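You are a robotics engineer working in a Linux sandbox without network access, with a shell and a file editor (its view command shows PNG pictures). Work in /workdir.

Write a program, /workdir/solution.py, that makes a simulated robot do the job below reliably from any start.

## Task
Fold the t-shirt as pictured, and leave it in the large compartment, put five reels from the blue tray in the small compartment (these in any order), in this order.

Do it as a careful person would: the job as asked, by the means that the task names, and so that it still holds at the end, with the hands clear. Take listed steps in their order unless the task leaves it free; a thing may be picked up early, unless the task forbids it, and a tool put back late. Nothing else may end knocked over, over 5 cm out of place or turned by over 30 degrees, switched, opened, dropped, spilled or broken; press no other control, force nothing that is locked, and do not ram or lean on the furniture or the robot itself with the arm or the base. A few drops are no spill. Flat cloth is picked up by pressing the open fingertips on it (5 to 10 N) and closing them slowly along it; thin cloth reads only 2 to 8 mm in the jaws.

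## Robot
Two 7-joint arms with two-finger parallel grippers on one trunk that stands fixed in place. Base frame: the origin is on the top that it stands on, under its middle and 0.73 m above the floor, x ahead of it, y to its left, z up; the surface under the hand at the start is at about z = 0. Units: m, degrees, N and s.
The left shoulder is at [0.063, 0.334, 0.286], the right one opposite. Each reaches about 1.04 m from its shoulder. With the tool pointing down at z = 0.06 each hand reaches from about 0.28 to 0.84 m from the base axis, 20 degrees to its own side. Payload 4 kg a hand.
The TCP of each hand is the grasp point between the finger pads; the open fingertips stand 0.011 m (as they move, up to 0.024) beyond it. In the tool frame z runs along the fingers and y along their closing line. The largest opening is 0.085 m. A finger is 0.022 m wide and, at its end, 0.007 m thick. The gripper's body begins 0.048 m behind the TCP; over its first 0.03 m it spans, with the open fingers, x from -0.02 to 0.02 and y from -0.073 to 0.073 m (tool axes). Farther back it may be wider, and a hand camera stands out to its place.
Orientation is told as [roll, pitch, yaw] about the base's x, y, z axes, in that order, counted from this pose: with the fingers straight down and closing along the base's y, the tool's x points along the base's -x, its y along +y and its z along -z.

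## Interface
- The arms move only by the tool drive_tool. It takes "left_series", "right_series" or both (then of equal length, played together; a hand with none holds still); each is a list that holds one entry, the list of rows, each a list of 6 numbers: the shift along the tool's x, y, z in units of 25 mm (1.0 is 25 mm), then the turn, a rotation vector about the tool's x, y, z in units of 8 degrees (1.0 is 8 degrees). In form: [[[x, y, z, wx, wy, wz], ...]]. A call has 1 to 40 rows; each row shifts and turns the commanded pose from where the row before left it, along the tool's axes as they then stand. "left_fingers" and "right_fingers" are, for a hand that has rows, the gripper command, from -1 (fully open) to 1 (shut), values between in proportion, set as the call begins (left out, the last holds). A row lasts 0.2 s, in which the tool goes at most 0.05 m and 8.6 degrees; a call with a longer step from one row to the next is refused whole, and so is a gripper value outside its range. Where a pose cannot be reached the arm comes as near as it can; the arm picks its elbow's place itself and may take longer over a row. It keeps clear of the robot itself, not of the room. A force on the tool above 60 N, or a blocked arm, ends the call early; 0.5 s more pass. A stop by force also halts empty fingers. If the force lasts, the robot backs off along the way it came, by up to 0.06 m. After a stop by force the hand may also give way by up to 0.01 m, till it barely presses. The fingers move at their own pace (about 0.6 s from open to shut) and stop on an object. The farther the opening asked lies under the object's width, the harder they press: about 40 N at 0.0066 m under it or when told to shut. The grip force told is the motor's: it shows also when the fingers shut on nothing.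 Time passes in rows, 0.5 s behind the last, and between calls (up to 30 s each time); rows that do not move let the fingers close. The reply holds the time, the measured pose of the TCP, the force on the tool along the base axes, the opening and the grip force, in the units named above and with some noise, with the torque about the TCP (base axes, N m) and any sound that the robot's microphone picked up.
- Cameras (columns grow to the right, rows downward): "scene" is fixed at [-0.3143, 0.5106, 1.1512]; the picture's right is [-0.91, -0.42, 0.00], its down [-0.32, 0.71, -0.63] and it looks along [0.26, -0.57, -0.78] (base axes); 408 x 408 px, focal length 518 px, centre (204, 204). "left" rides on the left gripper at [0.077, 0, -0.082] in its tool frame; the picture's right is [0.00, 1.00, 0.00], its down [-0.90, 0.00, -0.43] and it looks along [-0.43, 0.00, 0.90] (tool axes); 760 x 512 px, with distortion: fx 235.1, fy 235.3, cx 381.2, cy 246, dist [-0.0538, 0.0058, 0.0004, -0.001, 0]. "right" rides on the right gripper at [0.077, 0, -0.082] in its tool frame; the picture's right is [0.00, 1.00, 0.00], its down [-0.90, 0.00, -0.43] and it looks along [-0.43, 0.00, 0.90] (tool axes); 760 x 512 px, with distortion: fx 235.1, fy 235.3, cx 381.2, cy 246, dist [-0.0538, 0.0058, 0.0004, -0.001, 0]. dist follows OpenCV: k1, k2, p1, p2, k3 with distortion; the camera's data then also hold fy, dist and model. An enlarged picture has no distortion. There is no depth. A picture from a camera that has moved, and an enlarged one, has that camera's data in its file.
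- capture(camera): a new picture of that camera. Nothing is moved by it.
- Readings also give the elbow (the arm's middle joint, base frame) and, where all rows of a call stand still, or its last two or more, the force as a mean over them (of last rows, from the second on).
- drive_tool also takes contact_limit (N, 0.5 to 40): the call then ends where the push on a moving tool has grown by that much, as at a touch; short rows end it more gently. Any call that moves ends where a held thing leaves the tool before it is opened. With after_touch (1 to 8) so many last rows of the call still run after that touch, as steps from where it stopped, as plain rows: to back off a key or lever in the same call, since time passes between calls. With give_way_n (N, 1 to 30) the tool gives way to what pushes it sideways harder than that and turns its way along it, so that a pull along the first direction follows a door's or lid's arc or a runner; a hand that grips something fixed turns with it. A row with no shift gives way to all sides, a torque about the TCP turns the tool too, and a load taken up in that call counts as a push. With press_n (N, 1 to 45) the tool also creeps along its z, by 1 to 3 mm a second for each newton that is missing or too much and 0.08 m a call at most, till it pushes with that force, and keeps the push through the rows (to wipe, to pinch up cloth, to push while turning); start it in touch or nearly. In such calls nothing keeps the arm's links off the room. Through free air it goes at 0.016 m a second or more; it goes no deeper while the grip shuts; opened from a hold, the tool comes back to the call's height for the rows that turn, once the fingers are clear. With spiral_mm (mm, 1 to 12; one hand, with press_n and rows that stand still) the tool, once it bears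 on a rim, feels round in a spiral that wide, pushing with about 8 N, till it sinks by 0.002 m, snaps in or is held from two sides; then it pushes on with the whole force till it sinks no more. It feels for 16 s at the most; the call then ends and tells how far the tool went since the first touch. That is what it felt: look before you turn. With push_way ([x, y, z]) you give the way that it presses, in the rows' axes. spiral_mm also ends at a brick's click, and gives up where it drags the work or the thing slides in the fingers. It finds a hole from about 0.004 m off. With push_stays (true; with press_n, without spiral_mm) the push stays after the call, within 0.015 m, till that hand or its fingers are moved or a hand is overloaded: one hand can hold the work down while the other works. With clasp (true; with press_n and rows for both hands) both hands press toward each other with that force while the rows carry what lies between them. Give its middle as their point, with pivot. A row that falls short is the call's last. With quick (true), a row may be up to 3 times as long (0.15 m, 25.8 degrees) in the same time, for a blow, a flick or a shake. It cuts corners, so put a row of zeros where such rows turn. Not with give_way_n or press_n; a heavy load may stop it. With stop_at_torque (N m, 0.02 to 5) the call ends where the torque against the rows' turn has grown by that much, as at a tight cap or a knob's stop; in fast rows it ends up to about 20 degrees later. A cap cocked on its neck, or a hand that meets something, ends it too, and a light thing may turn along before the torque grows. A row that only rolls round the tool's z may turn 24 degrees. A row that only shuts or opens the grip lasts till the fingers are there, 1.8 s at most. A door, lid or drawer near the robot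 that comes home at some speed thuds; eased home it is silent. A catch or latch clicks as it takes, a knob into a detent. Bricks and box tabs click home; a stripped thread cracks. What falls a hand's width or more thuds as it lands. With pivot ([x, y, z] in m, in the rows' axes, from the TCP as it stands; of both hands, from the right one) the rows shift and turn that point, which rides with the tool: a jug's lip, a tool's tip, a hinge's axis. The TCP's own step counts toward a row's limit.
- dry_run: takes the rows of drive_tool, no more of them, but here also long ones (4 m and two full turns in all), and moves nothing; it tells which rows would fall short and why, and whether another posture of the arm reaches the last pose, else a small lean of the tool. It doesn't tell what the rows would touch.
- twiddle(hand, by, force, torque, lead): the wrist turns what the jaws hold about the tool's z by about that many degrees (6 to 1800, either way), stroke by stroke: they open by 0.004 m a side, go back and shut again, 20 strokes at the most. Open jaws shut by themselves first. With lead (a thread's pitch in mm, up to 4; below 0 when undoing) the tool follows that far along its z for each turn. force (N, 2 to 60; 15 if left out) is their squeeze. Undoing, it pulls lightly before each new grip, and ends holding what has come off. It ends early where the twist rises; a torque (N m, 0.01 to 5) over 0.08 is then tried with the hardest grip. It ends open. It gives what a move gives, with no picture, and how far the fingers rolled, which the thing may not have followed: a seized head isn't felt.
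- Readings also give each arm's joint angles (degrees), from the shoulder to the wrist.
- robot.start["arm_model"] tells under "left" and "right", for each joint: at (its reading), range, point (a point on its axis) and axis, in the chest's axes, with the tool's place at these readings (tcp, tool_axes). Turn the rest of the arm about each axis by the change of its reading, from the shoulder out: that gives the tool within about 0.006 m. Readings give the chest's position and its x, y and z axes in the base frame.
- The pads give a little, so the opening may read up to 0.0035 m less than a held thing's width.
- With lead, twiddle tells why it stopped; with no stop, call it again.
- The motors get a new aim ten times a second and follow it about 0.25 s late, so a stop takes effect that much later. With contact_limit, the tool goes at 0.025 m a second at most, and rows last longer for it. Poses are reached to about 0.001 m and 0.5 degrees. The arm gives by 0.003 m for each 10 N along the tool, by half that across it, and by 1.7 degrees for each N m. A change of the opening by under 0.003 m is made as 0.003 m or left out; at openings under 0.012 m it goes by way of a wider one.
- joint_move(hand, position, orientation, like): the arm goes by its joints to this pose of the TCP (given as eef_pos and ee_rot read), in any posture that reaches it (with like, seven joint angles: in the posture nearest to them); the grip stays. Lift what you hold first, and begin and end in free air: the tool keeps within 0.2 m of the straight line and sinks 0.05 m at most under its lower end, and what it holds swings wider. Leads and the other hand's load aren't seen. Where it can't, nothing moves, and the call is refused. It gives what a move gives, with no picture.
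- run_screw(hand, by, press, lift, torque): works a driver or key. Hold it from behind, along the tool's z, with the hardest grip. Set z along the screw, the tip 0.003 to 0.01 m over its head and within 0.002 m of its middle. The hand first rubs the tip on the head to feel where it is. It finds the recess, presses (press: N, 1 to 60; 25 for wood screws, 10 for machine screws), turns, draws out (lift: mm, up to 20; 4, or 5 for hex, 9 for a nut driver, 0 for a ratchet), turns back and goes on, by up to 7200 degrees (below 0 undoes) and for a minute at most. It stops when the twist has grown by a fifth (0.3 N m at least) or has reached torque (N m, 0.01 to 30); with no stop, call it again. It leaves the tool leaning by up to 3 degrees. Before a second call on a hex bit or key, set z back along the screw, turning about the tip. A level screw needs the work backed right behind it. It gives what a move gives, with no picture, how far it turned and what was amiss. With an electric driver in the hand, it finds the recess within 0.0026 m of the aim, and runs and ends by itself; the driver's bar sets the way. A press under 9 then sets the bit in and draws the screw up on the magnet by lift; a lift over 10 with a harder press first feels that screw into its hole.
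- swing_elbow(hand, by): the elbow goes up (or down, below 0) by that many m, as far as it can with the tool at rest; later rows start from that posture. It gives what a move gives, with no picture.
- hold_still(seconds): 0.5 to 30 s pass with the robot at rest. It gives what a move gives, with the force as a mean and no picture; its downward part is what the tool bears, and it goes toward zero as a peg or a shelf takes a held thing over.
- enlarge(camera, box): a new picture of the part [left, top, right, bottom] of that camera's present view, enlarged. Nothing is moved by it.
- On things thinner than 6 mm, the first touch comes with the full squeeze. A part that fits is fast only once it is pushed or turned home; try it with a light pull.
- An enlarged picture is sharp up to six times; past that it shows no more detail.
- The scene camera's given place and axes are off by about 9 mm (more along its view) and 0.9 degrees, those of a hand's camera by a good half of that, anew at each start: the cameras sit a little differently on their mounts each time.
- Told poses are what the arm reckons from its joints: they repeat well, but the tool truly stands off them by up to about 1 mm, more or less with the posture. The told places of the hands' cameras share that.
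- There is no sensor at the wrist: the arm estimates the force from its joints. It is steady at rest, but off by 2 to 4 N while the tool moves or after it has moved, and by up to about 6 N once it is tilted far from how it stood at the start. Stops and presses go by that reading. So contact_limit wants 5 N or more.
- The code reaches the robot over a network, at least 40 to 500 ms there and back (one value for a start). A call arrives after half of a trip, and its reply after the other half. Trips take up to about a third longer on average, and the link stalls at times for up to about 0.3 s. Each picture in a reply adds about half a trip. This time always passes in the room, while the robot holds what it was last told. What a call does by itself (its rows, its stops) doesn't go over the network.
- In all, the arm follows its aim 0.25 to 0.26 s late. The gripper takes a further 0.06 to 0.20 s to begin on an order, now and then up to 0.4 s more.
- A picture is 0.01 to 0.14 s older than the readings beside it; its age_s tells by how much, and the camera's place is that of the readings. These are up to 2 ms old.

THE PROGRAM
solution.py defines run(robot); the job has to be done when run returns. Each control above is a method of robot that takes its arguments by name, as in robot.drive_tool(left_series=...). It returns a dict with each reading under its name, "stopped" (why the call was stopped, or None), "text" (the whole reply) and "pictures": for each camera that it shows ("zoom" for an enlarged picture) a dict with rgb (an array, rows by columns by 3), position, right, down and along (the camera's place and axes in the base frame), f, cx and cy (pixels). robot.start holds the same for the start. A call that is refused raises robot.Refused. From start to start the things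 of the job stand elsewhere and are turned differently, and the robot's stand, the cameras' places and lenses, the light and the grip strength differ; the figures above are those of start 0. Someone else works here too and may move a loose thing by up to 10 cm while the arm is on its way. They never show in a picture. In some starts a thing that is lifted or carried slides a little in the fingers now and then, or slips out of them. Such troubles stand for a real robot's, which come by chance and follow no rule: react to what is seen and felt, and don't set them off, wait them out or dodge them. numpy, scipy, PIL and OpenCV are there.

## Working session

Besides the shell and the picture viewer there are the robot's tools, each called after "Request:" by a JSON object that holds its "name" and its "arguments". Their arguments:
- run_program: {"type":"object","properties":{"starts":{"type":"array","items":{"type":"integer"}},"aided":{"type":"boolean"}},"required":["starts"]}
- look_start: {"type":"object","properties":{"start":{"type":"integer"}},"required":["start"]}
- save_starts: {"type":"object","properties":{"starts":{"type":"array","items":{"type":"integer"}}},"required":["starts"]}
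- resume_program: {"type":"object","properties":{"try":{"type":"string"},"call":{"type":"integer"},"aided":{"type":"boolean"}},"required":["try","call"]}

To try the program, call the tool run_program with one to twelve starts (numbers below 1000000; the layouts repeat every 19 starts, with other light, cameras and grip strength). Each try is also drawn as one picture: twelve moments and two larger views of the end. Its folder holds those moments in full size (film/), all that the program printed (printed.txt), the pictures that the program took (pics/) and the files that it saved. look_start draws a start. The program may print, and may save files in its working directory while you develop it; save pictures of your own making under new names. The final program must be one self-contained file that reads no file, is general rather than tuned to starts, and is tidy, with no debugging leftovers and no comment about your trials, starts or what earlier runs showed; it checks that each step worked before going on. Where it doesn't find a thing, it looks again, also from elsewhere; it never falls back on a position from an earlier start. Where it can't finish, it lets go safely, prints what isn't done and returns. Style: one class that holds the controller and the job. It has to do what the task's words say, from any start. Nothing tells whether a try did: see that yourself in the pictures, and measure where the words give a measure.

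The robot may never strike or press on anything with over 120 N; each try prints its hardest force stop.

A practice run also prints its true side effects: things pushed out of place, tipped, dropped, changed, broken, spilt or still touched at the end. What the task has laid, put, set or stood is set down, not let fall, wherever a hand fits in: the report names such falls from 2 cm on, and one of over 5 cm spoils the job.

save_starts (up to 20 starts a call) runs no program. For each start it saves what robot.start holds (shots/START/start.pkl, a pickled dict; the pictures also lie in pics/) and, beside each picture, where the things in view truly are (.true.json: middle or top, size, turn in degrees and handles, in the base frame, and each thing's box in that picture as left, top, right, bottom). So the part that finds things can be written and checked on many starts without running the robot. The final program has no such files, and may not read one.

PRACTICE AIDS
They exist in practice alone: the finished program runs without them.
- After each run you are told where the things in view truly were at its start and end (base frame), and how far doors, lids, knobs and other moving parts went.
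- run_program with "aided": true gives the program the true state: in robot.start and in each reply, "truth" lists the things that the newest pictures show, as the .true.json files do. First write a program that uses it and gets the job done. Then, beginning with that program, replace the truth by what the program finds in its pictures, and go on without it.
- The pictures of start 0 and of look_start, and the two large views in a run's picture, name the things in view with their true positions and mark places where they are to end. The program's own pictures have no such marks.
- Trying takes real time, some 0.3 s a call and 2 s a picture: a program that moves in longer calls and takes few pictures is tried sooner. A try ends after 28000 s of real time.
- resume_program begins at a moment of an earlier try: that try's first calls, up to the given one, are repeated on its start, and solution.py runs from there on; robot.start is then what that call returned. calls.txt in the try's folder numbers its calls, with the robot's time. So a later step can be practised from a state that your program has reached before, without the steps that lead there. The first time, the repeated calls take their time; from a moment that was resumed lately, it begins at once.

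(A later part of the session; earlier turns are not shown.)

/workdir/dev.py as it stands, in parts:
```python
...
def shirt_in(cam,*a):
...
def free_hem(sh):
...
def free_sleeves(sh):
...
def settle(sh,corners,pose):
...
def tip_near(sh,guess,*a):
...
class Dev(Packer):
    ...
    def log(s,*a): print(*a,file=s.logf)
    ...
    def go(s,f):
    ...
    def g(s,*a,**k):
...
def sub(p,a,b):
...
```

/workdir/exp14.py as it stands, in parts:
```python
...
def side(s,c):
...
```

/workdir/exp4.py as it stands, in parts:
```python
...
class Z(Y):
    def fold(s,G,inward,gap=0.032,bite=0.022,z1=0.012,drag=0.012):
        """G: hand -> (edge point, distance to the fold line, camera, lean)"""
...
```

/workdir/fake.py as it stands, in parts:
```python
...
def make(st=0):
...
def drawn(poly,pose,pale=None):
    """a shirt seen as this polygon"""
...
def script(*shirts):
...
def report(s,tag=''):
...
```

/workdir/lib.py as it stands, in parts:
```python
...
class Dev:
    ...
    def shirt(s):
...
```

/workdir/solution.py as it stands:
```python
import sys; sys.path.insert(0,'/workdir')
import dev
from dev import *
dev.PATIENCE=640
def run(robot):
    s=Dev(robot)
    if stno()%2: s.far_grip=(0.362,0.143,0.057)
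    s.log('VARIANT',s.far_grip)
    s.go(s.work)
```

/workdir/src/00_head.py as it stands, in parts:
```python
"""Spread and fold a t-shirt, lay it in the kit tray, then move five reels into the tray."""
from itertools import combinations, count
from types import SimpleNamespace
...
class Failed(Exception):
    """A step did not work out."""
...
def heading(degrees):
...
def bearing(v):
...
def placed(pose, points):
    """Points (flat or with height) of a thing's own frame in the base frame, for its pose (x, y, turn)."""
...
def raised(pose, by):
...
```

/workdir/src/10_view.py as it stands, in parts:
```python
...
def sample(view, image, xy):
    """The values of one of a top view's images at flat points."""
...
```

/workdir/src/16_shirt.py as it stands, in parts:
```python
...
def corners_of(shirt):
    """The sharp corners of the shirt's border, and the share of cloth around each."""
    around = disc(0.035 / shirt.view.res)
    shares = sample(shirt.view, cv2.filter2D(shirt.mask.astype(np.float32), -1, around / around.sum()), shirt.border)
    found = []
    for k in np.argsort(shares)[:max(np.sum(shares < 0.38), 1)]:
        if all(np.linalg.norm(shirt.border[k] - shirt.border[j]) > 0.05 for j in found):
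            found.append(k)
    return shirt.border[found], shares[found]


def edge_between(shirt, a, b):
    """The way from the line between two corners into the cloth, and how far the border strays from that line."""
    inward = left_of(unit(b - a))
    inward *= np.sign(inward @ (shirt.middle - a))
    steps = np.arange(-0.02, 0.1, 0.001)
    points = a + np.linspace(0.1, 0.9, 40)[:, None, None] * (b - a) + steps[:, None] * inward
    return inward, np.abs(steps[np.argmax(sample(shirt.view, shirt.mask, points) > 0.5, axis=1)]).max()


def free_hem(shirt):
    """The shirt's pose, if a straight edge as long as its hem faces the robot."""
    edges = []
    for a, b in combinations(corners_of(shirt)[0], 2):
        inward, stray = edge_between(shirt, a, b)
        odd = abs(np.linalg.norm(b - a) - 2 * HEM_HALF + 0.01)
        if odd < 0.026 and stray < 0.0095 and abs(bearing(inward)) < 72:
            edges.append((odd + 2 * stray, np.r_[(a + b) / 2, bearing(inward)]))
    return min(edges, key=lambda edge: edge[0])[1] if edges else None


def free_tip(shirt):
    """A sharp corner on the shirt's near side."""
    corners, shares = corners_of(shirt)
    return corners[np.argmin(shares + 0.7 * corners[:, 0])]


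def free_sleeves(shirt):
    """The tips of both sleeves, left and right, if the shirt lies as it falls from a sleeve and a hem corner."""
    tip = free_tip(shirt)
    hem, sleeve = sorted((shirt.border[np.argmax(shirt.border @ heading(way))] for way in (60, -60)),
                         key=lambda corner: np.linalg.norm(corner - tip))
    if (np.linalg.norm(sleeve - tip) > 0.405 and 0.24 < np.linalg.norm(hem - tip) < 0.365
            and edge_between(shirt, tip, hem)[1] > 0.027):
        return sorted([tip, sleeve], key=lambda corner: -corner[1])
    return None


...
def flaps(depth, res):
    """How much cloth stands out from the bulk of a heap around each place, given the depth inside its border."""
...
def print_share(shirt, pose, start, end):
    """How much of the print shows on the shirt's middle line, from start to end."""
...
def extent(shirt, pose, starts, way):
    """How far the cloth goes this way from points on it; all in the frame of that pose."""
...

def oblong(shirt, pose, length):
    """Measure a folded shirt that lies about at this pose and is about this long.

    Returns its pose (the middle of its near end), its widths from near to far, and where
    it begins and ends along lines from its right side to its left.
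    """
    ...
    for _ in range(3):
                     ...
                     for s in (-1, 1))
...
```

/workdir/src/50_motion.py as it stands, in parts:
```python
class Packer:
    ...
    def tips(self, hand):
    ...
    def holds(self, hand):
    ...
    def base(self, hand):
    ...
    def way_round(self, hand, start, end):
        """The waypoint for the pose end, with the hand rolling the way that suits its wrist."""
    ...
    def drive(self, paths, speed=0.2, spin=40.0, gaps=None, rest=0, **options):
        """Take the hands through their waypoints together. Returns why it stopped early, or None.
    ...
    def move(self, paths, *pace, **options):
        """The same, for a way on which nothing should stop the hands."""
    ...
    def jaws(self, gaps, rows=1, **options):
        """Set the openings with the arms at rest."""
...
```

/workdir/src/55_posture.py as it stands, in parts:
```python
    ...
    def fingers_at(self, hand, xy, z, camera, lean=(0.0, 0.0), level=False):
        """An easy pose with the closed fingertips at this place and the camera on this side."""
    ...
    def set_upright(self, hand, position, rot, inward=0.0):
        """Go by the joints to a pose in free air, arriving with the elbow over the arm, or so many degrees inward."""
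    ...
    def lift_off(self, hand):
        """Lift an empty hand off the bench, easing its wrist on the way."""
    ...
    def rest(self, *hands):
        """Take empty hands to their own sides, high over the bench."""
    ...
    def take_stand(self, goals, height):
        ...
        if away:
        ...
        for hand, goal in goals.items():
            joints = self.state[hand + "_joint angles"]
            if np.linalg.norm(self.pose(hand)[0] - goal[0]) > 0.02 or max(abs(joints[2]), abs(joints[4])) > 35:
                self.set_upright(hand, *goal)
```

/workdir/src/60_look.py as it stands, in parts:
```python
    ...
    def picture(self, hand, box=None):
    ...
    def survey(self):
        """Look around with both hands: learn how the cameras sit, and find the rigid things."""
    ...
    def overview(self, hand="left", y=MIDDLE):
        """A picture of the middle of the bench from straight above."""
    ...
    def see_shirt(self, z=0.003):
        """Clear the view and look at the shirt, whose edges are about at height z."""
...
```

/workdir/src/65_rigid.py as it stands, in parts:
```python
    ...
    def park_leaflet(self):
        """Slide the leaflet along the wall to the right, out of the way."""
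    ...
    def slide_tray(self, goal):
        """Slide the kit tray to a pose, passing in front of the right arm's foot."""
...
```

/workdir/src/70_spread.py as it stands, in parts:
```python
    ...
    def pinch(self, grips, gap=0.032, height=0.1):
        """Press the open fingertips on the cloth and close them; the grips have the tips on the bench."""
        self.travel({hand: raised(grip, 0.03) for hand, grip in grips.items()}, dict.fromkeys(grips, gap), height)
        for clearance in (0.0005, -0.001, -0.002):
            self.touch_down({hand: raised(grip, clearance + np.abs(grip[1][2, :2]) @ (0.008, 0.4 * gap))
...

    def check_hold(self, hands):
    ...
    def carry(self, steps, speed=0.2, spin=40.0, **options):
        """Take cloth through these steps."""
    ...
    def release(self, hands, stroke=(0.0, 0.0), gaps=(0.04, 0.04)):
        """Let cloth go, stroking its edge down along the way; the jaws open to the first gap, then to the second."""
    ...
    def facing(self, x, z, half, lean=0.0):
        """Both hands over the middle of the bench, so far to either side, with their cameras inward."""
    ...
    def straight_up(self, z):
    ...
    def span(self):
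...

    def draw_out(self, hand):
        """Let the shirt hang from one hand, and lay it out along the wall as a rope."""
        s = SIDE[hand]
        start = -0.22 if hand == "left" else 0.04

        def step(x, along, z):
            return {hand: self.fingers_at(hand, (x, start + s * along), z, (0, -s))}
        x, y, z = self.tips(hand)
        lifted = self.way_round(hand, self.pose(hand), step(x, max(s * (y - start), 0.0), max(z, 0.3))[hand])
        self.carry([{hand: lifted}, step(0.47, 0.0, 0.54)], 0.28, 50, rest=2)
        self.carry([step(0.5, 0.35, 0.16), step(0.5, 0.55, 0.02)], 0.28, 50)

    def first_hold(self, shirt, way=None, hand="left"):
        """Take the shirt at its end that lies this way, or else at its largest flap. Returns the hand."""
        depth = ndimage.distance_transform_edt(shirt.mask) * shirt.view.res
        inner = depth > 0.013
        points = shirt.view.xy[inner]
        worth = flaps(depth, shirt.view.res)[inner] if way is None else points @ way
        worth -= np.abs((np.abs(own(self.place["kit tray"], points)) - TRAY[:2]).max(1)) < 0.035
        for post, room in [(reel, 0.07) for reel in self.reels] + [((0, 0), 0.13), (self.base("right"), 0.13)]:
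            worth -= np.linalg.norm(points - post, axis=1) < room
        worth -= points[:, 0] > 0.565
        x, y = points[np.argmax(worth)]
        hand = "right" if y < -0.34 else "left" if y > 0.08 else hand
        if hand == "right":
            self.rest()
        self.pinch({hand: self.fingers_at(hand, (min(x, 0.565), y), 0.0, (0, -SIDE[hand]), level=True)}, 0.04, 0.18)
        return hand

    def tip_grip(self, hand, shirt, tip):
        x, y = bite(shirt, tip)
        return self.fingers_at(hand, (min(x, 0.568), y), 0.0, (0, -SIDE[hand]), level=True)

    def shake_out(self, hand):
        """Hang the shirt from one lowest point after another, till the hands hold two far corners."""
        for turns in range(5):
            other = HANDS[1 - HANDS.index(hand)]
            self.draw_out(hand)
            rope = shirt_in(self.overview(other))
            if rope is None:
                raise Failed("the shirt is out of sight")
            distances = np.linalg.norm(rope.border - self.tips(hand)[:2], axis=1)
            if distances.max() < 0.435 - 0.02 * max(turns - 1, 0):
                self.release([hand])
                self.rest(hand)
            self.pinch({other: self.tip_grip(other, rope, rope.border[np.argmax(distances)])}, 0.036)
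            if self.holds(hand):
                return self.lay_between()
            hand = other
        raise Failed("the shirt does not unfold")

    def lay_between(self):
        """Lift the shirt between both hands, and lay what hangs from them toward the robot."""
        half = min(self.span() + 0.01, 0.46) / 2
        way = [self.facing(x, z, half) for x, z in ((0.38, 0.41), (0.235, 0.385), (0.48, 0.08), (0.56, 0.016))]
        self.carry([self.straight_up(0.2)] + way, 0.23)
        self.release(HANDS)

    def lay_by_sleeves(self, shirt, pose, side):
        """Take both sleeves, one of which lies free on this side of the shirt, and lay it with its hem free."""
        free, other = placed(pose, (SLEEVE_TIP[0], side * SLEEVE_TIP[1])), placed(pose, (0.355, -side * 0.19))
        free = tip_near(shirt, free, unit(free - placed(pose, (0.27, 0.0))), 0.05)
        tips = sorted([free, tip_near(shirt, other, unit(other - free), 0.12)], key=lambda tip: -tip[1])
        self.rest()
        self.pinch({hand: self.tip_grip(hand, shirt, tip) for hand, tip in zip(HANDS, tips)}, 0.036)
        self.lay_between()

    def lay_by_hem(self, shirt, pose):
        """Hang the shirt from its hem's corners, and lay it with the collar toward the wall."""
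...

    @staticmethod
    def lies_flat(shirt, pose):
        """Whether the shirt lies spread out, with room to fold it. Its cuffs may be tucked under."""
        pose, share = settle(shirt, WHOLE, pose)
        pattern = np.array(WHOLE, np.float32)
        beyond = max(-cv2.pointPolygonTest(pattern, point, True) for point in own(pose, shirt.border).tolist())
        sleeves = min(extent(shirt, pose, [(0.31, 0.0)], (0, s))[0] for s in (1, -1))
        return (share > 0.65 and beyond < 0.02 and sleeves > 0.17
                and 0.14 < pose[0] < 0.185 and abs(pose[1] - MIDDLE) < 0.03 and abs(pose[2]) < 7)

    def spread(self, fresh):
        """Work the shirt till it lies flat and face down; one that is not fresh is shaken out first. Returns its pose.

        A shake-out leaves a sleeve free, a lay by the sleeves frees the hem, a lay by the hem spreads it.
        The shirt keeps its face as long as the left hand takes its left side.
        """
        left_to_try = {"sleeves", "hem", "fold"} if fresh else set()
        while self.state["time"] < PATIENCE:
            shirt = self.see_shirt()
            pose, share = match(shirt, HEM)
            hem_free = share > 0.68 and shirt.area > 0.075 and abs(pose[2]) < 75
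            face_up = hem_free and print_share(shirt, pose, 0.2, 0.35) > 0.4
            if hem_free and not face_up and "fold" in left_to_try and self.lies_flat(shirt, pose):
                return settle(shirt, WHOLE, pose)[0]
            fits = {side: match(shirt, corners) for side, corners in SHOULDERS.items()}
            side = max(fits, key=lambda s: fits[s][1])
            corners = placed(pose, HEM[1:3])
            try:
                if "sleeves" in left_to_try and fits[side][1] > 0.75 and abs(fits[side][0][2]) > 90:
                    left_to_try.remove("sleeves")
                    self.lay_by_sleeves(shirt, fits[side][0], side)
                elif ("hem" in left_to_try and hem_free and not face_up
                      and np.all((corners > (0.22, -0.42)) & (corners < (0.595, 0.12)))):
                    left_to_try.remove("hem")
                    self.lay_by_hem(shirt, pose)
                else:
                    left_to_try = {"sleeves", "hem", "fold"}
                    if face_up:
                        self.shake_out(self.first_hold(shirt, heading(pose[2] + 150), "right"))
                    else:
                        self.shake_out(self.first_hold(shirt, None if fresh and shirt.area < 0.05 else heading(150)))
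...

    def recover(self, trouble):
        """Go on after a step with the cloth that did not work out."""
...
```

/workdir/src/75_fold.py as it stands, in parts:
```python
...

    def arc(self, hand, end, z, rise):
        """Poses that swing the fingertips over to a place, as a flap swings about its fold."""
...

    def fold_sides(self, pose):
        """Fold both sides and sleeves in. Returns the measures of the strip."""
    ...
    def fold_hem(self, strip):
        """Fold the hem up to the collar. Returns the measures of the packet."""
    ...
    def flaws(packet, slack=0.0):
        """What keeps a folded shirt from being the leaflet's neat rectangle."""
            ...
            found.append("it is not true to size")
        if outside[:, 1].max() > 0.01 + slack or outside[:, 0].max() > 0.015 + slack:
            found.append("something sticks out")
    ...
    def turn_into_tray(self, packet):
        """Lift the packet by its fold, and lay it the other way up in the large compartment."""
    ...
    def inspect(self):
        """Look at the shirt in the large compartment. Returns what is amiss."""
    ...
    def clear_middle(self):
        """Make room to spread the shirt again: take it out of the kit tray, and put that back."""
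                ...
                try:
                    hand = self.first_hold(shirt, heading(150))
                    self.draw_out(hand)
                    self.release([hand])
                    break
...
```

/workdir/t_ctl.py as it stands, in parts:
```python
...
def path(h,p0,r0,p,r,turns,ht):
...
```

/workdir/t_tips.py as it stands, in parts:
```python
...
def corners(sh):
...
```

```bash
cd /workdir; python - <<'E'
from dev import *
sub('16','''    """The way from the line between two corners into the cloth, and how far the border strays from that line."""''','''    """The way from the line between two corners into the cloth, and how far that way the border lies along it."""''')
sub('16','steps = np.arange(-0.02, 0.1, 0.001)','steps = np.arange(-0.03, 0.1, 0.001)')
sub('16','return inward, np.abs(steps[np.argmax(sample(shirt.view, shirt.mask, points) > 0.5, axis=1)]).max()','return inward, steps[np.argmax(sample(shirt.view, shirt.mask, points) > 0.5, axis=1)]')
sub('16','''        inward, stray = edge_between(shirt, a, b)
        odd = abs(np.linalg.norm(b - a) - 2 * HEM_HALF + 0.01)
        if odd < 0.026 and stray < 0.0095 and abs(bearing(inward)) < 72:
            edges.append((odd + 2 * stray, np.r_[(a + b) / 2, bearing(inward)]))''','''        inward, depths = edge_between(shirt, a, b)
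        odd = abs(np.linalg.norm(b - a) - 2 * HEM_HALF + 0.01)
        if odd < 0.026 and -0.023 < depths.min() and depths.max() < 0.014 and abs(bearing(inward)) < 72:
            edges.append((odd + np.ptp(depths) + 0.0002 * abs(bearing(inward)), np.r_[(a + b) / 2, bearing(inward)]))''')
sub('16','edge_between(shirt, tip, hem)[1] > 0.027','edge_between(shirt, tip, hem)[1].max() > 0.027')
sub('16','shares < 0.38','shares < 0.4')
sub('16','np.argmin(shares + 0.7 * corners[:, 0])','np.argmin(shares + 0.7 * corners[:, 0] + (corners[:, 0] > 0.5))')
E
python t_pol.py d25.pkl d26.pkl | grep -v survey
```

```text
23.19.137 recover shake ['--'] None [[158,-227]]
23.21.121 shake_out sleeves ['sA', 'sB+hA'] None [[566,96],[306,-226]]
23.21.129 recover sleeves ['sA', 'sB+hA'] None [[565,96],[306,-225]]
23.21.137 recover sleeves ['sA', 'sB+hA'] None [[566,96],[305,-225]]
23.21.155 shake_out sleeves ['--', 'sA'] None [[537,93],[271,-237]]
23.21.165 take_sleeves hem ['--', 'hA'] [0.282,-0.166,0.703] [[280,-11],[284,-321]]
23.21.176 lay_by_hem flat ['--', 'hA'] [0.169,-0.148,0.360] [[168,7],[170,-303]]
23.22.71 shake_out shake ['hA'] None [[376,-120]]
23.22.88 shake_out shake ['hA'] None [[380,-147]]
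23.22.98 take_sleeves shake ['hB'] None [[425,61]]
23.22.125 shake_out shake ['--'] None [[389,-55]]
23.23.80 take_sleeves sleeves ['hB', 'sA'] None [[269,-10],[569,-397]]
23.24.82 take_sleeves sleeves ['sA', 'hB'] None [[552,65],[262,-317]]
23.25.72 shake_out hem ['--', 'sB'] [0.450,-0.318,49.621] [[332,-217],[568,-418]]
23.28.186 recover shake ['--'] None [[156,-217]]
23.29.71 shake_out shake ['hA'] None [[333,-123]]
23.29.116 shake_out shake ['sB'] None [[306,-116]]
23.29.124 recover shake ['sB'] None [[306,-116]]
23.29.132 recover shake ['sB'] None [[306,-116]]
23.29.159 shake_out shake ['hB'] None [[332,-159]]
23.30.161 recover shake ['--'] None [[342,-49]]
25.31.101 shake_out sleeves ['sA', '--'] None [[284,-101],[575,-417]]
25.31.177 lay_by_hem flat ['hA', '--'] [0.171,-0.151,0.884] [[169,4],[174,-306]]
25.32.70 recover shake ['hA'] None [[373,-230]]
25.32.111 lay_by_hem shake ['sB'] None [[209,-244]]
25.32.125 lay_by_hem flat ['hA', '--'] [0.185,-0.159,-0.188] [[186,-4],[185,-314]]
25.32.138 lay_by_hem flat ['hA', '--'] [0.165,-0.155,1.337] [[162,0],[169,-310]]
25.32.151 recover hem-far ['--', 'sB'] [0.432,0.228,-17.321] [[478,376],[386,81]]
25.34.107 lay_by_hem shake ['sB'] None [[206,-190]]
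25.34.134 lay_by_hem sleeves ['--', 'hB'] None [[511,66],[175,-294]]
25.36.83 take_sleeves sleeves ['sA', 'hB'] None [[585,79],[273,-324]]
25.37.109 lay_by_hem shake ['hA'] None [[172,7]]
25.37.177 shake_out shake ['sB'] None [[302,-139]]
25.37.181 recover shake ['sB'] None [[302,-139]]
25.38.123 lay_by_hem sleeves ['sA', 'hB'] None [[474,106],[164,-304]]
25.39.73 shake_out shake ['hA'] None [[360,-128]]
25.39.129 shake_out shake ['sB'] None [[332,-181]]
25.39.175 shake_out shake ['sB'] None [[315,-112]]
25.39.179 recover shake ['sB'] None [[315,-111]]
25.39.207 shake_out shake ['hB'] None [[353,-191]]
25.40.96 lay_by_hem sleeves ['sA', 'hB'] None [[523,74],[168,-300]]
25.40.109 lay_by_hem shake ['hB'] None [[167,-303]]
25.40.123 lay_by_hem shake ['hB'] None [[166,-300]]
25.40.136 lay_by_hem shake ['hB'] None [[170,-309]]
25.41.73 shake_out shake ['hA'] None [[349,-132]]
25.41.77 recover shake ['hA'] None [[350,-133]]
25.41.95 shake_out shake ['hA'] None [[370,-130]]
25.41.112 shake_out shake ['hA'] None [[373,-138]]
25.41.164 shake_out hem-far ['--', 'sA'] [0.477,-0.318,38.191] [[382,-196],[573,-439]]
25.41.175 take_sleeves shake ['hB'] None [[406,89]]
25.42.73 shake_out shake ['hA'] None [[354,-104]]
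25.42.84 take_sleeves shake ['hB'] None [[396,95]]
25.42.135 lay_by_hem shake ['sB'] None [[244,-241]]
25.42.150 recover shake ['sB'] None [[431,-102]]
25.42.178 shake_out shake ['--'] None [[447,-212]]
25.42.188 take_sleeves shake ['--'] None [[451,-218]]
25.42.206 shake_out shake ['--'] None [[399,-27]]
26.43.72 shake_out shake ['--'] None [[346,-75]]
26.43.89 shake_out shake ['sA'] None [[360,66]]
26.43.167 recover shake ['--'] None [[156,-59]]
26.43.213 shake_out shake ['hA'] None [[373,-166]]
26.44.99 recover shake ['--'] None [[164,-244]]
26.45.63 shake_out hem ['--', 'sB'] [0.343,-0.117,-23.854] [[406,25],[280,-259]]
26.45.91 shake_out hem ['--', '--'] [0.450,-0.309,57.114] [[320,-224],[581,-393]]
26.45.119 shake_out shake ['--'] None [[351,-184]]
26.45.147 shake_out shake ['--'] None [[351,-230]]
26.45.165 shake_out shake ['--'] None [[377,-223]]
26.45.182 shake_out shake ['sB'] None [[341,-179]]
26.45.260 shake_out hem ['hA', '--'] [0.465,-0.308,47.111] [[352,-203],[579,-413]]
26.46.91 shake_out hem ['sA', 'hA'] [0.463,-0.302,50.268] [[344,-203],[583,-401]]
26.46.108 shake_out shake ['sB'] None [[336,-125]]
26.46.154 shake_out shake ['hB'] None [[352,-249]]
26.46.172 shake_out shake ['--'] None [[385,17]]
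26.46.200 shake_out shake ['--'] None [[344,-255]]
26.46.235 shake_out shake ['sB'] None [[353,-125]]
26.46.253 shake_out sleeves ['sB', 'sA+hB'] None [[573,92],[342,-249]]
26.46.270 shake_out shake ['--'] None [[368,-116]]
26.47.106 recover shake ['--'] None [[167,-240]]
26.47.175 recover sleeves ['hA', '--'] None [[156,-56],[587,-218]]
26.48.199 recover shake ['sB'] None [[400,58]]
26.48.225 shake_out shake ['hA'] None [[351,-216]]
26.49.106 recover shake ['--'] None [[168,-236]]
26.49.185 recover shake ['--'] None [[154,-58]]
26.50.102 shake_out shake ['--'] None [[358,-286]]
26.50.119 shake_out shake ['--'] None [[361,-76]]
26.50.129 lay_by_sleeves shake ['hB'] None [[392,-403]]
26.50.147 shake_out shake ['--'] None [[371,-7]]
26.50.181 shake_out shake ['--'] None [[356,-267]]
26.50.215 shake_out shake ['--'] None [[358,-258]]
26.50.249 shake_out shake ['sB'] None [[338,-161]]
26.51.63 shake_out hem ['--', 'sB'] [0.341,-0.117,-18.553] [[390,30],[292,-264]]
26.51.80 shake_out shake ['sB'] None [[340,-132]]
26.51.125 shake_out shake ['--'] None [[364,-289]]
26.51.192 shake_out hem ['hA+sB', 'hB'] [0.470,-0.291,45.521] [[359,-182],[581,-400]]
26.51.231 shake_out shake ['sA'] None [[345,-111]]
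26.52.73 shake_out hem ['hA+sA', 'hB'] [0.452,-0.011,-43.445] [[559,102],[346,-123]]
26.52.91 shake_out hem ['sB', '--'] [0.366,-0.202,19.368] [[315,-55],[418,-348]]
26.52.140 shake_out shake ['--'] None [[391,-229]]
26.52.234 shake_out shake ['--'] None [[356,-201]]
26.53.124 recover shake ['--'] None [[163,-59]]
26.53.139 recover shake ['sB'] None [[357,-75]]
26.53.166 shake_out shake ['hB'] None [[378,-52]]
26.53.184 shake_out shake ['hA'] None [[342,-93]]
26.53.230 shake_out hem ['hB', 'sB'] [0.447,-0.018,-46.666] [[560,89],[334,-124]]
('lay_by_hem', 'flat', False) 4
('lay_by_hem', 'flat', True) 64
('lay_by_hem', 'shake', False) 7
('lay_by_hem', 'sleeves', False) 3
('lay_by_sleeves', 'hem', True) 13
('lay_by_sleeves', 'shake', False) 1
('recover', 'flat', True) 22
('recover', 'hem-far', False) 1
('recover', 'shake', False) 18
('recover', 'sleeves', False) 3
('shake_out', 'hem', False) 10
('shake_out', 'hem', True) 18
('shake_out', 'hem-far', False) 1
('shake_out', 'shake', False) 44
('shake_out', 'sleeves', False) 4
('shake_out', 'sleeves', True) 51
('take_sleeves', 'hem', False) 1
('take_sleeves', 'hem', True) 22
('take_sleeves', 'shake', False) 4
('take_sleeves', 'sleeves', False) 3
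```

```bash
cd /workdir; python - <<'E'
from dev import *
p='src/70_spread.py'; s=open(p).read()
def rep(a,b,new):
    global s
    i=s.index(a); j=s.index(b,i); s=s[:i]+new+s[j:]
s=s.replace('for clearance in (0.0005, -0.001, -0.002):','for clearance in (-0.0005, -0.0015, -0.0025):')
rep('    def draw_out(','    def tip_grip(','''    def draw_out(self, hand):
        """Let the shirt hang from one hand, and lay it out along the wall as a rope whose end trails."""
        s = SIDE[hand]
        start = -0.22 if hand == "left" else 0.04

        def step(x, along, z):
            return {hand: self.fingers_at(hand, (x, start + s * along), z, (0, -s))}
        x, y, z = self.tips(hand)
        lifted = self.way_round(hand, self.pose(hand), step(x, max(s * (y - start), 0.0), max(z, 0.3))[hand])
        self.carry([{hand: lifted}, step(0.47, 0.0, 0.54)], 0.28, 50, rest=2)
        self.carry([step(0.49, 0.2, 0.42), step(0.5, 0.39, 0.23), step(0.5, 0.56, 0.07)], 0.28, 50)

    def lay_down(self, hands):
        """Lower held cloth to the bench and let it go."""
        high = {hand: [raised(self.pose(hand), 0.025 - self.tips(hand)[2])] for hand in hands if self.tips(hand)[2] > 0.04}
        if high:
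            self.drive(high)
        self.release(hands)

    def first_hold(self, shirt, target=None, hand="left"):
        """Take the shirt as near to the target as there is room, or else at its largest flap. Returns the hand."""
        depth = ndimage.distance_transform_edt(shirt.mask) * shirt.view.res
        inner = depth > 0.013
        points = shirt.view.xy[inner]
        worth = flaps(depth, shirt.view.res)[inner] if target is None else -np.linalg.norm(points - target, axis=1)
        worth -= np.abs((np.abs(own(self.place["kit tray"], points)) - TRAY[:2]).max(1)) < 0.035
        for post, room in [(reel, 0.07) for reel in self.reels] + [((0, 0), 0.13), (self.base("right"), 0.13)]:
            worth -= np.linalg.norm(points - post, axis=1) < room
        worth -= points[:, 0] > 0.565
        x, y = points[np.argmax(worth)]
        hand = "right" if y < -0.34 else "left" if y > 0.08 else hand
        if hand == "right":
            self.rest()
        self.pinch({hand: self.fingers_at(hand, (min(x, 0.565), y), 0.0, (0, -SIDE[hand]), level=True)}, 0.04, 0.18)
        return hand

''')
rep('    def shake_out(','    def lay_by_hem(','''    def shake_out(self, hand):
        """Hang the shirt from one lowest point after another, till the hands hold two far corners."""
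        for turns in range(5):
            other = HANDS[1 - HANDS.index(hand)]
            self.draw_out(hand)
            rope = shirt_in(self.overview(other))
            if rope is None:
                raise Failed("the shirt is out of sight")
            distances = np.linalg.norm(rope.border - self.tips(hand)[:2], axis=1)
            length = distances.max() + 0.6 * self.tips(hand)[2]
            if length < 0.445 - 0.02 * max(turns - 1, 0):
                self.lay_down([hand])
                self.rest(hand)
            self.pinch({other: self.tip_grip(other, rope, rope.border[np.argmax(distances)])}, 0.036)
            if self.holds(hand):
                return self.lay_between(length - 0.02)
            hand = other
        raise Failed("the shirt does not unfold")

    def lay_between(self, span):
        """Lift the shirt between hands so far apart, and lay what hangs from them toward the robot."""
        half = min(span, 0.46) / 2
        way = [self.facing(x, z, half) for x, z in ((0.38, 0.41), (0.235, 0.385), (0.48, 0.08), (0.56, 0.016))]
        self.carry([self.straight_up(0.2)] + way, 0.23)
        self.release(HANDS)

    def lay_by_sleeves(self, shirt, tips):
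        """Take the tips of both sleeves, and lay the shirt with its hem free."""
        self.rest()
        self.pinch({hand: self.tip_grip(hand, shirt, tip) for hand, tip in zip(HANDS, tips)}, 0.036)
        self.lay_between(self.span() + 0.01)

''')
rep('    @staticmethod\n    def lies_flat','    def recover(','''    @staticmethod
    def where_to_hold(shirt, face_up):
        """Where to take the shirt for a shake-out, and with which hand.

        It keeps its face as long as the left hand takes its left side.
        """
        if shirt.area < 0.05:
            return None, "left"
        if shirt.border[:, 0].min() < 0.21:
            return outermost(shirt, 150), "right" if face_up else "left"
        tip = free_tip(shirt)
        return tip, max(HANDS, key=lambda hand: np.linalg.norm(outermost(shirt, 60 * SIDE[hand]) - tip))

    def spread(self, fresh):
        """Work the shirt till it lies flat and face down; one that is not fresh is shaken out first. Returns its pose.

        A shake-out leaves a sleeve free, a lay by the sleeves frees the hem, a lay by the hem spreads it.
        """
        untried = {"sleeves", "hem", "fold"} if fresh else set()
        while self.state["time"] < PATIENCE:
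            shirt = self.see_shirt()
            pose, share = settle(shirt, WHOLE, np.array([0.165, MIDDLE, 0.0]))
            face_up = share > 0.4 and print_share(shirt, pose, 0.2, 0.35) > 0.4
            hem = free_hem(shirt)
            sleeves = free_sleeves(shirt) if hem is None or abs(hem[2]) > 14 else None
            if "fold" in untried and share > 0.65 and not face_up and lies_flat(shirt, pose):
                return pose
            try:
                if "sleeves" in untried and sleeves is not None and min(tip[0] for tip in sleeves) > 0.22:
                    untried.remove("sleeves")
                    self.lay_by_sleeves(shirt, sleeves)
                elif "hem" in untried and hem is not None and all(
                        0.22 < x < 0.595 and -0.42 < y < 0.12 for x, y in placed(hem, [(0, -0.155), (0, 0.155)])):
                    untried.remove("hem")
                    self.lay_by_hem(shirt, hem)
                else:
                    untried = {"sleeves", "hem", "fold"}
                    self.shake_out(self.first_hold(shirt, *self.where_to_hold(shirt, face_up)))
            except Failed as trouble:
                self.recover(trouble)
        raise Failed("the shirt would not lie flat")

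    def put_down_cloth(self):
        """After a miss or a slip: lay down what the hands still hold."""
        holding = [hand for hand in HANDS if self.holds(hand)]
        empty = [hand for hand in HANDS if hand not in holding]
        if empty:
            self.jaws({hand: max(self.gap(hand), 0.04) for hand in empty})
        for hand in empty:
            self.lift_off(hand)
        if len(holding) == 1 and self.tips(holding[0])[2] > 0.13:
            self.rest(*empty)
            self.draw_out(holding[0])
        if holding:
            self.lay_down(holding)

''')
open(p,'w').write(s)

sub('16','''def free_tip(shirt):''','''def outermost(shirt, degrees):
    return shirt.border[np.argmax(shirt.border @ heading(degrees))]


def free_tip(shirt):''')
sub('16','''    hem, sleeve = sorted((shirt.border[np.argmax(shirt.border @ heading(way))] for way in (60, -60)),
                         key=lambda corner: np.linalg.norm(corner - tip))''','''    hem, sleeve = sorted([outermost(shirt, 60), outermost(shirt, -60)], key=lambda corner: np.linalg.norm(corner - tip))''')
sub('16','''def oblong(''','''def lies_flat(shirt, pose):
    """Whether the shirt lies spread out at this pose, with room to fold it. Its cuffs may be tucked under."""
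    pattern = np.array(WHOLE, np.float32)
    beyond = max(-cv2.pointPolygonTest(pattern, point, True) for point in own(pose, shirt.border).tolist())
    sleeves = min(extent(shirt, pose, [(0.31, 0.0)], (0, s))[0] for s in (1, -1))
    return (beyond < 0.02 and sleeves > 0.17
            and 0.14 < pose[0] < 0.185 and abs(pose[1] - MIDDLE) < 0.03 and abs(pose[2]) < 7)


def oblong(''')
sub('16','''    return min(edges, key=lambda edge: edge[0])[1] if edges else None''','''    return min(edges, key=lambda edge: edge[0])[1] if edges and shirt.area > 0.05 else None''')

p='src/75_fold.py'; s=open(p).read()
rep('    def arc(','    def fold_sides(','''    def swing(self, ends, rise):
        """Swing the fingertips over to these places, as a flap swings about its fold."""
        paths = {}
        for hand, end in ends.items():
            start, rot = at(self.tips(hand), 0.004), self.pose(hand)[1]
            height = rise * np.linalg.norm(end - start) / 2
            points = [start + (end - start) * (1 - np.cos(a)) / 2 + height * np.sin(a) * UP
                      for a in np.linspace(0, np.pi, 9)[1:]]
            paths[hand] = [point - TIPS * rot[:, 2] for point in points]
        self.move(paths, 0.12)
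        self.check_hold(ends)

    def fold_side(self, pose, side, other_edge):
        """Fold one side in with its sleeve. other_edge tells how far out the other side ends.

        A first swing at the armhole draws a tucked cuff out from under. The sleeve is then
        taken by its tip, and the side is laid out flat again and folded in one piece.
        """
        near, far = HANDS[::-1] if side > 0 else HANDS
        ahead, inward = heading(pose[2]), -side * heading(pose[2] + 90)
        extra = float(np.clip(PACKET[1] / 2 - other_edge, -0.01, 0.01)) if side > 0 else 0.0

        def spot(x, out, z=0.0):
            return at(placed(pose, (x, side * out)), z)
        self.rest()
        self.pinch({near: self.fingers_at(near, spot(0.018, 0.152), 0.0, ahead, (-0.28 if side < 0 else -0.15, 0), True),
                    far: self.fingers_at(far, spot(0.325, 0.114), 0.0, ahead, level=True)}, 0.028)
        self.swing({near: spot(0.018, 0.055, 0.016), far: spot(0.325, 0.004, 0.018 + 0.008 * (side > 0))}, 0.8)
        self.release([far], 0.004 * inward, (0.02, 0.024))
        self.move({far: [self.fingers_at(far, spot(0.29, 0.05), 0.19, ahead)]}, gaps={far: 0.06})
        shirt = shirt_in(self.picture(far), 0.006)
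        if shirt is None:
            raise Failed("the sleeve is out of sight")
        x, out = own(pose, tip_near(shirt, spot(0.315, 0.115)[:2], -inward, 0.05)) * (1, side)
        edge = np.mean(extent(shirt, pose, [(along, 0.0) for along in (0.215, 0.225, 0.235)], (0, -side)))
        crease = (HEM_HALF + PACKET[1] / 2 if side < 0 else PACKET[1]) - edge
        reach = out + 0.113
        self.pinch({far: self.fingers_at(far, spot(x - 0.006, out - 0.008), 0.0, ahead, level=True)}, 0.028)
        self.swing({near: spot(0.018, 0.14, 0.012), far: spot(x - 0.006, reach - 0.003, 0.012)}, 0.7)
        self.swing({near: spot(0.018, 0.044 + 2 * extra, 0.014),
                    far: spot(x - 0.006, 2 * crease - reach, 0.018 + 0.005 * (side > 0))}, 0.85)
        self.release(HANDS, 0.018 * inward, (0.02, 0.024))

''')
s=s.replace("outside[:, 0].max() > 0.015 + slack","outside[:, 0].max() > 0.02 + slack")
s=s.replace('''self.first_hold(shirt, heading(150))
                    self.draw_out(hand)
                    self.release([hand])''','''self.first_hold(shirt, outermost(shirt, 150))
                    self.draw_out(hand)
                    self.lay_down([hand])''')
open(p,'w').write(s)
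sub('55','''            joints = self.state[hand + "_joint angles"]
            if np.linalg.norm(self.pose(hand)[0] - goal[0]) > 0.02 or max(abs(joints[2]), abs(joints[4])) > 35:
                self.set_upright(hand, *goal)
''','''            joints = self.state[hand + "_joint angles"]
            if np.linalg.norm(self.pose(hand)[0] - goal[0]) > 0.02:
                self.set_upright(hand, *goal)
            elif max(abs(joints[2]), abs(joints[4])) > 35:
                with suppress(Failed):
                    self.set_upright(hand, *goal)
''')
sub('00','from itertools','from contextlib import suppress\nfrom itertools')
E
cat fake.py; cat t_fake2.py; grep -n "straight_up\|fingers_at(self" src/*.py | head
```

```text
"""kinematic stand-in for the robot: finds Python errors and poses out of reach"""
import os; os.chdir('/workdir/w')
import sys; sys.path.insert(0,'/workdir')
import dev
from dev import *
class Fake:
    class Refused(Exception): pass
    def __init__(s,st=0):
        z=pickle.load(open(f'/workdir/shots/{st}/start.pkl','rb')); s.start=z; s.z={k:v for k,v in z.items() if k not in('pictures','arm_model')}; s.P=Packer(s); s.z['text']=''; s.z['stopped']=None
        s.pose={h:s.P.pose(h) for h in HANDS}; s.held=0.003; s.blank=dict(z['pictures']['left']); s.notes=[]; s.over={}
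    def ik(s,h,pos,rot):
        q=np.array(s.z[h+'_joint angles'],float)
        for _ in range(8):
            tcp,axes,points,hinges=s.P.forward(h,q); e=np.r_[pos-tcp,0.3*rotvec(rot@axes.T)]
            if np.linalg.norm(e)<0.0005: break
            J=np.vstack([np.cross(hinges,tcp-points).T,0.3*hinges.T]); I=J.T@np.linalg.inv(J@J.T+1e-4*np.eye(6))
            q=q+np.clip(np.degrees(I@e),-25,25)
        s.z[h+'_joint angles']=q.tolist()
        for j,lim in enumerate([160,115,75,143.5,160,116.5,163]):
            if abs(q[j])>lim and abs(q[j])>abs(s.over.get((h,j),0)): s.over[h,j]=q[j]
        if q[1]<-12: s.over[h,1]=min(q[1],s.over.get((h,1),0))
        return np.linalg.norm(e)
    def put(s,h,p,r):
        s.pose[h]=(p,r); s.z[h+'_eef_pos']=p.tolist(); s.z[h+'_ee_rot']=Rotation.from_matrix(r@DOWN).as_euler('xyz',degrees=True).tolist()
    def drive_tool(s,**k):
        worst={}; n=0; near=9; s.over={}
        series={h:k[h+'_series'][0] for h in HANDS if h+'_series' in k}
        n=len(list(series.values())[0]); assert 1<=n<=40 and all(len(v)==n for v in series.values())
        for i in range(n):
            for h,rows in series.items():
                row=np.array(rows[i]); p,r=s.pose[h]; lim=3 if k.get('quick') else 1
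                if np.linalg.norm(row[:3])*0.025>0.05*lim+1e-6 or np.linalg.norm(row[3:])*8>8.6*lim: raise s.Refused('long row')
                p=p+r@row[:3]*0.025; r=r@Rotation.from_rotvec(row[3:]*8,degrees=True).as_matrix(); s.put(h,p,r)
                worst[h]=max(worst.get(h,0),s.ik(h,p,r))
            pts={h:np.array([s.pose[h][0]+s.pose[h][1]@c for c in([0,0,-0.06],[0.077,0,-0.082],[0,0,-0.15],[0,0,-0.23],[0,0,-0.31])]) for h in HANDS}
            near=min(near,np.linalg.norm(pts['left'][:,None]-pts['right'],axis=2).min())
        for h in series:
            if h+'_fingers' in k:
                g=(1-k[h+'_fingers'])/2*OPEN; s.z[h+'_finger_gap']=max(g,s.held)
        s.z['time']+=0.2*n+0.7
        s.z['text']='\n'.join([f'SHORT {h} {w:.3f}' for h,w in worst.items() if w>0.005]+([f'NEAR {near:.3f}'] if near<0.1 else [])+[f'SHORT {h} q{j+1}={v:.0f}' for (h,j),v in s.over.items()])
        return dict(s.z)
    def joint_move(s,hand,position,orientation,like):
        s.z[hand+'_joint angles']=like; r=rpy(*orientation)
        for _ in range(3): s.ik(hand,np.array(position),r)
        s.put(hand,np.array(position),r); s.z["time"]+=3; s.over={}; s.z["text"]=""; return dict(s.z)
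    def swing_elbow(s,hand,by):
        q=np.array(s.z[hand+'_joint angles'])
        for _ in range(200):
            if abs(q[2])<28: break
            tcp,axes,points,hinges=s.P.forward(hand,q); J=np.vstack([np.cross(hinges,tcp-points).T,0.3*hinges.T]); n=np.linalg.svd(J)[2][-1]
            s.z[hand+'_joint angles']=(q-n*np.sign(n[2]*q[2])*2).tolist(); s.ik(hand,*s.pose[hand]); q=np.array(s.z[hand+'_joint angles'])
        return dict(s.z)
    def hold_still(s,seconds): return dict(s.z)
    def capture(s,camera): return dict(pictures={camera:s.blank},text='')
    def enlarge(s,camera,box): return dict(pictures={'zoom':s.blank},text='')
def make(st=0):
    f=Fake(st); s=Dev(f); s.mounts={h:np.zeros(6) for h in HANDS}; s.wood={h:np.zeros(2) for h in HANDS}
    for n,key in(('leaflet','leaflet'),('kit tray','kit tray')):
        t=truth0(n,st); a=(t['yaw']+180)%180-90; c=np.array(t['centre'][:2])-(0.0965*heading(a) if n=='leaflet' else 0); s.place[key]=np.r_[c,a]
    dev.refine=lambda thing,cams,pose:pose
    s.travel({h:s.rest_pose(h) for h in HANDS},dict.fromkeys(HANDS,OPEN),0.35); s.rest()
    return f,s
def drawn(poly,pose,pale=None):
    """a shirt seen as this polygon"""
    view=SimpleNamespace(res=0.001,corner=np.array([WALL,0.42])); x,y=np.meshgrid(np.arange(WALL,0,-0.001),np.arange(0.42,-0.75,-0.001),indexing='ij')
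    rgb=np.full(x.shape+(3,),(200,160,100),np.uint8); cv2.fillPoly(rgb,[((view.corner-placed(pose,poly))[:,::-1]*1000).round().astype(np.int32)],(220,130,170))
    view.rgb=rgb; view.xy=np.dstack([x,y]); view.seen=np.ones(x.shape,bool); view.light=rgb.mean(-1).astype(np.float32); view.tint=chroma(rgb,1.2)-chroma(rgb,1.2)[0,0]
    old=dev.top_view; dev.top_view=lambda *a:view
    try: return dev._shirt_in(None)
    finally: dev.top_view=old
def script(*shirts):
    q=list(shirts); dev.shirt_in=lambda *a:q.pop(0) if len(q)>1 else q[0]
def report(s,tag=''):
    L=open('log.txt').read().split('\n'); out=[]
    for i,l in enumerate(L):
        if 'SHORT' in l or 'NEAR' in l or 'FAILED' in l or 'Error' in l or 'File "built"' in l:
            out.append(([m for m in L[:i] if m.startswith('>')] or [''])[-1][:40]+' | '+L[i-1][:70]+' | '+l[:150])
    print(tag,f"{s.state['time']:.0f}s",*out[:12],sep='\n  ' if out else ' ')
from fake import *
rect=lambda l,w:[(0,w/2),(l,w/2),(l,-w/2),(0,-w/2)]
P=np.array([0.162,MIDDLE,0.0])
def case(tag,g,*shirts):
    f,s=make(0); s.home=dict(s.place); script(*shirts); s.go(lambda:g(s)); report(s,tag)
heap=drawn([(0.1*np.cos(a),0.11*np.sin(a)) for a in np.arange(0,6.28,0.5)],(0.19,-0.16,0))
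ropeL=drawn(rect(0.4,0.1),(0.49,-0.07,90)); ropeR=drawn(rect(0.46,0.1),(0.49,-0.51,90))
case('shake',lambda s:s.shake_out(s.first_hold(heap)),ropeL,ropeR)
ropeL2=drawn(rect(0.47,0.1),(0.49,-0.14,90))
case('shake1',lambda s:s.shake_out(s.first_hold(heap)),ropeL2)
f1=drawn(WHOLE,(0.2,-0.15,8))
case('hem',lambda s:s.lay_by_hem(f1,np.array([0.2,-0.15,8])),f1)
f2=drawn(WHOLE,(0.6,-0.15,170))
case('sleeves',lambda s:s.lay_by_sleeves(f2,np.array([0.6,-0.15,170]),1),f2)
for p in((0.26,-0.145,-3),(0.16,-0.15,3),(0.15,-0.16,-4),(0.405,-0.025,-90),(0.3,-0.2,30),(0.3,-0.1,-40)):
    f1=drawn(WHOLE,p); case(f'hem {p}',lambda s:(s.overview(),s.lay_by_hem(f1,np.array(p)),s.see_shirt()),f1)
flat=drawn(WHOLE,P)
a=drawn(LEFT_HALF+[(0.42,-0.09),(0.36,-0.09),(0.32,-0.135),(0.27,-0.09),(0,-0.09)][0:0]+[(0.42,-0.09),(0,-0.09)],P)
b=drawn([(0,0.09),(0.27,0.09),(0.32,0.135),(0.36,0.09),(0.43,0.09),(0.43,-0.09),(0,-0.09)],P)
strip=drawn(rect(0.43,0.18),P); pk=drawn(rect(0.215,0.18),(0.39,MIDDLE,0))
case('sides2',lambda s:(setattr(s,'far_grip',(0.362,0.143,0.057)),s.fold_sides(P)),drawn(LEFT_HALF+[(0.42,-0.09),(0.36,-0.09),(0.32,-0.135),(0.27,-0.09),(0,-0.09)],P),a,b,strip)
case('sides',lambda s:s.fold_sides(P),drawn(LEFT_HALF+[(0.42,-0.09),(0.36,-0.09),(0.32,-0.135),(0.27,-0.09),(0,-0.09)],P),a,b,strip)
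def fh(s):
    p=s.fold_hem(oblong(strip,P,0.425)); print(s.flaws(p)); s.turn_into_tray(p); s.rest(); s.slide_tray(np.array([0.37, MIDDLE - 0.005, 0.0])); script(drawn(rect(0.215,0.18),(0.3,MIDDLE,0))); print(s.inspect()); s.log('> clear'); s.clear_middle()
case('fold hem',fh,strip,pk)
case('spread',lambda s:print(s.spread(True)),flat)
src/55_posture.py:35:    def fingers_at(self, hand, xy, z, camera, lean=(0.0, 0.0), level=False):
src/70_spread.py:48:    def straight_up(self, z):
src/70_spread.py:119:        self.carry([self.straight_up(0.2)] + way, 0.23)
src/70_spread.py:138:        self.carry([self.straight_up(0.13)] + [self.facing(x, z, half, lean) for x, z, lean in (
```

```bash
cd /workdir; cat > t_fake2.py <<'E'
from fake import *
rect=lambda l,w:[(0,w/2),(l,w/2),(l,-w/2),(0,-w/2)]
P=np.array([0.162,MIDDLE,0.0])
def case(tag,g,*shirts):
    f,s=make(0); s.home=dict(s.place); script(*shirts); s.go(lambda:g(s)); report(s,tag)
heap=drawn([(0.1*np.cos(a),0.11*np.sin(a)) for a in np.arange(0,6.28,0.5)],(0.19,-0.16,0))
ropeL=drawn(rect(0.3,0.1),(0.49,0.0,90)); ropeR=drawn(rect(0.46,0.1),(0.49,-0.55,90))
case('shake',lambda s:s.shake_out(s.first_hold(heap)),ropeL,ropeR)
ropeL2=drawn(rect(0.47,0.1),(0.49,-0.1,90))
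case('shake1',lambda s:s.shake_out(s.first_hold(heap)),ropeL2)
f2=drawn(WHOLE,(0.6,-0.15,170))
case('sleeves',lambda s:s.lay_by_sleeves(f2,[np.array([0.58,0.09]),np.array([0.28,-0.27])]),f2)
for p in((0.26,-0.145,-3),(0.46,-0.3,48),(0.45,-0.01,-44),(0.44,-0.32,62),(0.44,0.02,-64)):
    f1=drawn(rect(0.1,0.32),p); case(f'hem {p}',lambda s:(s.overview(),s.lay_by_hem(f1,np.array(p)),s.see_shirt()),f1)
flat=drawn(WHOLE,P)
a=drawn(LEFT_HALF+[(0.42,-0.09),(0,-0.09)],P)
b=drawn([(0,0.09),(0.27,0.06),(0.32,0.105),(0.36,0.06),(0.43,0.06),(0.43,-0.09),(0,-0.09)],P)
strip=drawn(rect(0.43,0.18),P); pk=drawn(rect(0.215,0.18),(0.39,MIDDLE,0))
case('sides',lambda s:s.fold_sides(P),drawn(LEFT_HALF+[(0.42,-0.06),(0.36,-0.06),(0.32,-0.105),(0.27,-0.06),(0,-0.09)],P),a,b,strip)
def fh(s):
    p=s.fold_hem(oblong(strip,P,0.425)); print(s.flaws(p)); s.turn_into_tray(p); s.rest(); s.slide_tray(np.array([0.37, MIDDLE - 0.005, 0.0])); script(drawn(rect(0.215,0.18),(0.3,MIDDLE,0))); print(s.inspect()); s.log('> clear'); s.clear_middle()
case('fold hem',fh,strip,pk)
case('spread',lambda s:print(s.spread(True)),flat)
case('faceup',lambda s:s.shake_out(s.first_hold(flat,*s.where_to_hold(flat,True))),ropeR)
E
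python t_fake2.py 2>&1 | tail -60
```

```text
built:498: RuntimeWarning: Mean of empty slice.
numpy/_core/_methods.py:136: RuntimeWarning: invalid value encountered in divide
  ret = um.true_divide(
shake 54s
shake1
  34s
  >> lay_between @12 26s 0.466 | #13 32s/0 r [560,-380,40] [0,0,-90] F[0,0,0] g3.0 q[-9,44,-5,94,6,41,9 |    !! ['SHORT right q2=-12']
                           ~^^^
  File "/workdir/t_fake2.py", line 12, in <lambda>
    case('sleeves',lambda s:s.lay_by_sleeves(f2,[np.array([0.58,0.09]),np.array([0.28,-0.27])]),f2)
                            ~~~~~~~~~~~~~~~~^^^^^^^^^^^^^^^^^^^^^^^^^^^^^^^^^^^^^^^^^^^^^^^^^^^
  File "/workdir/dev.py", line 153, in g
    r=f(s,*a,**k)
  File "built", line 1107, in lay_by_sleeves
  File "/workdir/dev.py", line 153, in g
    r=f(s,*a,**k)
  File "built", line 998, in pinch
  File "built", line 754, in travel
  File "built", line 630, in way_round
ValueError: cannot convert float NaN to integer

sleeves
  7s
  >> pinch @2 7s {left:([nan,nan,0.011],<( |     r=f(s,*a,**k) |   File "built", line 1107, in lay_by_sleeves
  >> pinch @2 7s {left:([nan,nan,0.011],<( |     r=f(s,*a,**k) |   File "built", line 998, in pinch
  >> pinch @2 7s {left:([nan,nan,0.011],<( |   File "built", line 998, in pinch |   File "built", line 754, in travel
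  >> pinch @2 7s {left:([nan,nan,0.011],<( |   File "built", line 754, in travel |   File "built", line 630, in way_round
  >> pinch @2 7s {left:([nan,nan,0.011],<( |   File "built", line 630, in way_round | ValueError: cannot convert float NaN to integer
hem (0.26, -0.145, -3) 33s
hem (0.46, -0.3, 48) 34s
hem (0.45, -0.01, -44) 34s
hem (0.44, -0.32, 62) 34s
hem (0.44, 0.02, -64)
  34s
  >> pinch @5 13s {left:([0.575,0.074,0.02 | #9 24s/0 r [370,-295,204] [0,0,-90] F[0,0,0] g3.0 q[-12,9,-21,117,4,53 |    !! ['NEAR 0.095']
sides 67s
[]
['its print is not on top']
fold hem
  131s
  >>> set_upright @26 44s right [0.450,-0. | #35 64s/1 r [224,-441,269] [0,-11,90] F[0,0,0] g3.0 q[0,-10,39,122,-1, |    !! ['SHORT left q7=-167']
  >>> set_upright @26 44s right [0.450,-0. | #36 67s/1 r [415,-441,44] [7,-11,89] F[0,0,0] g3.0 q[-1,42,32,110,-36, |    !! ['SHORT left q7=-167']
  >>> set_upright @50 84s right [0.450,-0. | #52 90s/2 l [375,-150,390] [0,5,0] F[0,0,0] g85.0 q[44,51,-63,22,45,11 |    !! ['SHORT left q6=118']
[ 0.16215454 -0.149997   -0.00176615]
spread 10s
faceup
  35s
  >> lay_between @12 27s 0.456 | #13 33s/1 r [560,-378,40] [0,0,-90] F[0,0,0] g3.0 q[-29,52,-41,93,42,5 |    !! ['SHORT right q2=-17']
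```

```bash
cd /workdir; cp -r src old/src_027; cat > exp19.py <<'E'
import sys; sys.path.insert(0,'/workdir')
import dev
from dev import *
dev.PATIENCE=400
class X(Dev):
    def release(s,hands,stroke=(0.0,0.0),gaps=(0.04,0.04)):
        if len(hands)==2 and gaps==(0.02,0.024):
            far=max(HANDS,key=lambda h:s.tips(h)[0]); s.log('   closeup',far); dev.shirt_in(s.picture(far),0.006)
        return super().release(hands,stroke,gaps)
def run(robot):
    s=X(robot)
    def job():
        s.survey(); s.park_leaflet()
        for attempt in count():
            pose=s.spread(attempt==0)
            try:
                packet=s.fold_hem(s.fold_sides(pose)); s.log('FLAWS',s.flaws(packet))
                s.turn_into_tray(packet); s.rest(); s.slide_tray(np.array([0.37,MIDDLE-0.005,0.0])); print(s.inspect()); return
            except Failed as e:
                s.recover(e); s.clear_middle()
    s.go(job)
E
cp exp19.py solution.py
```

```text
(no output)
```

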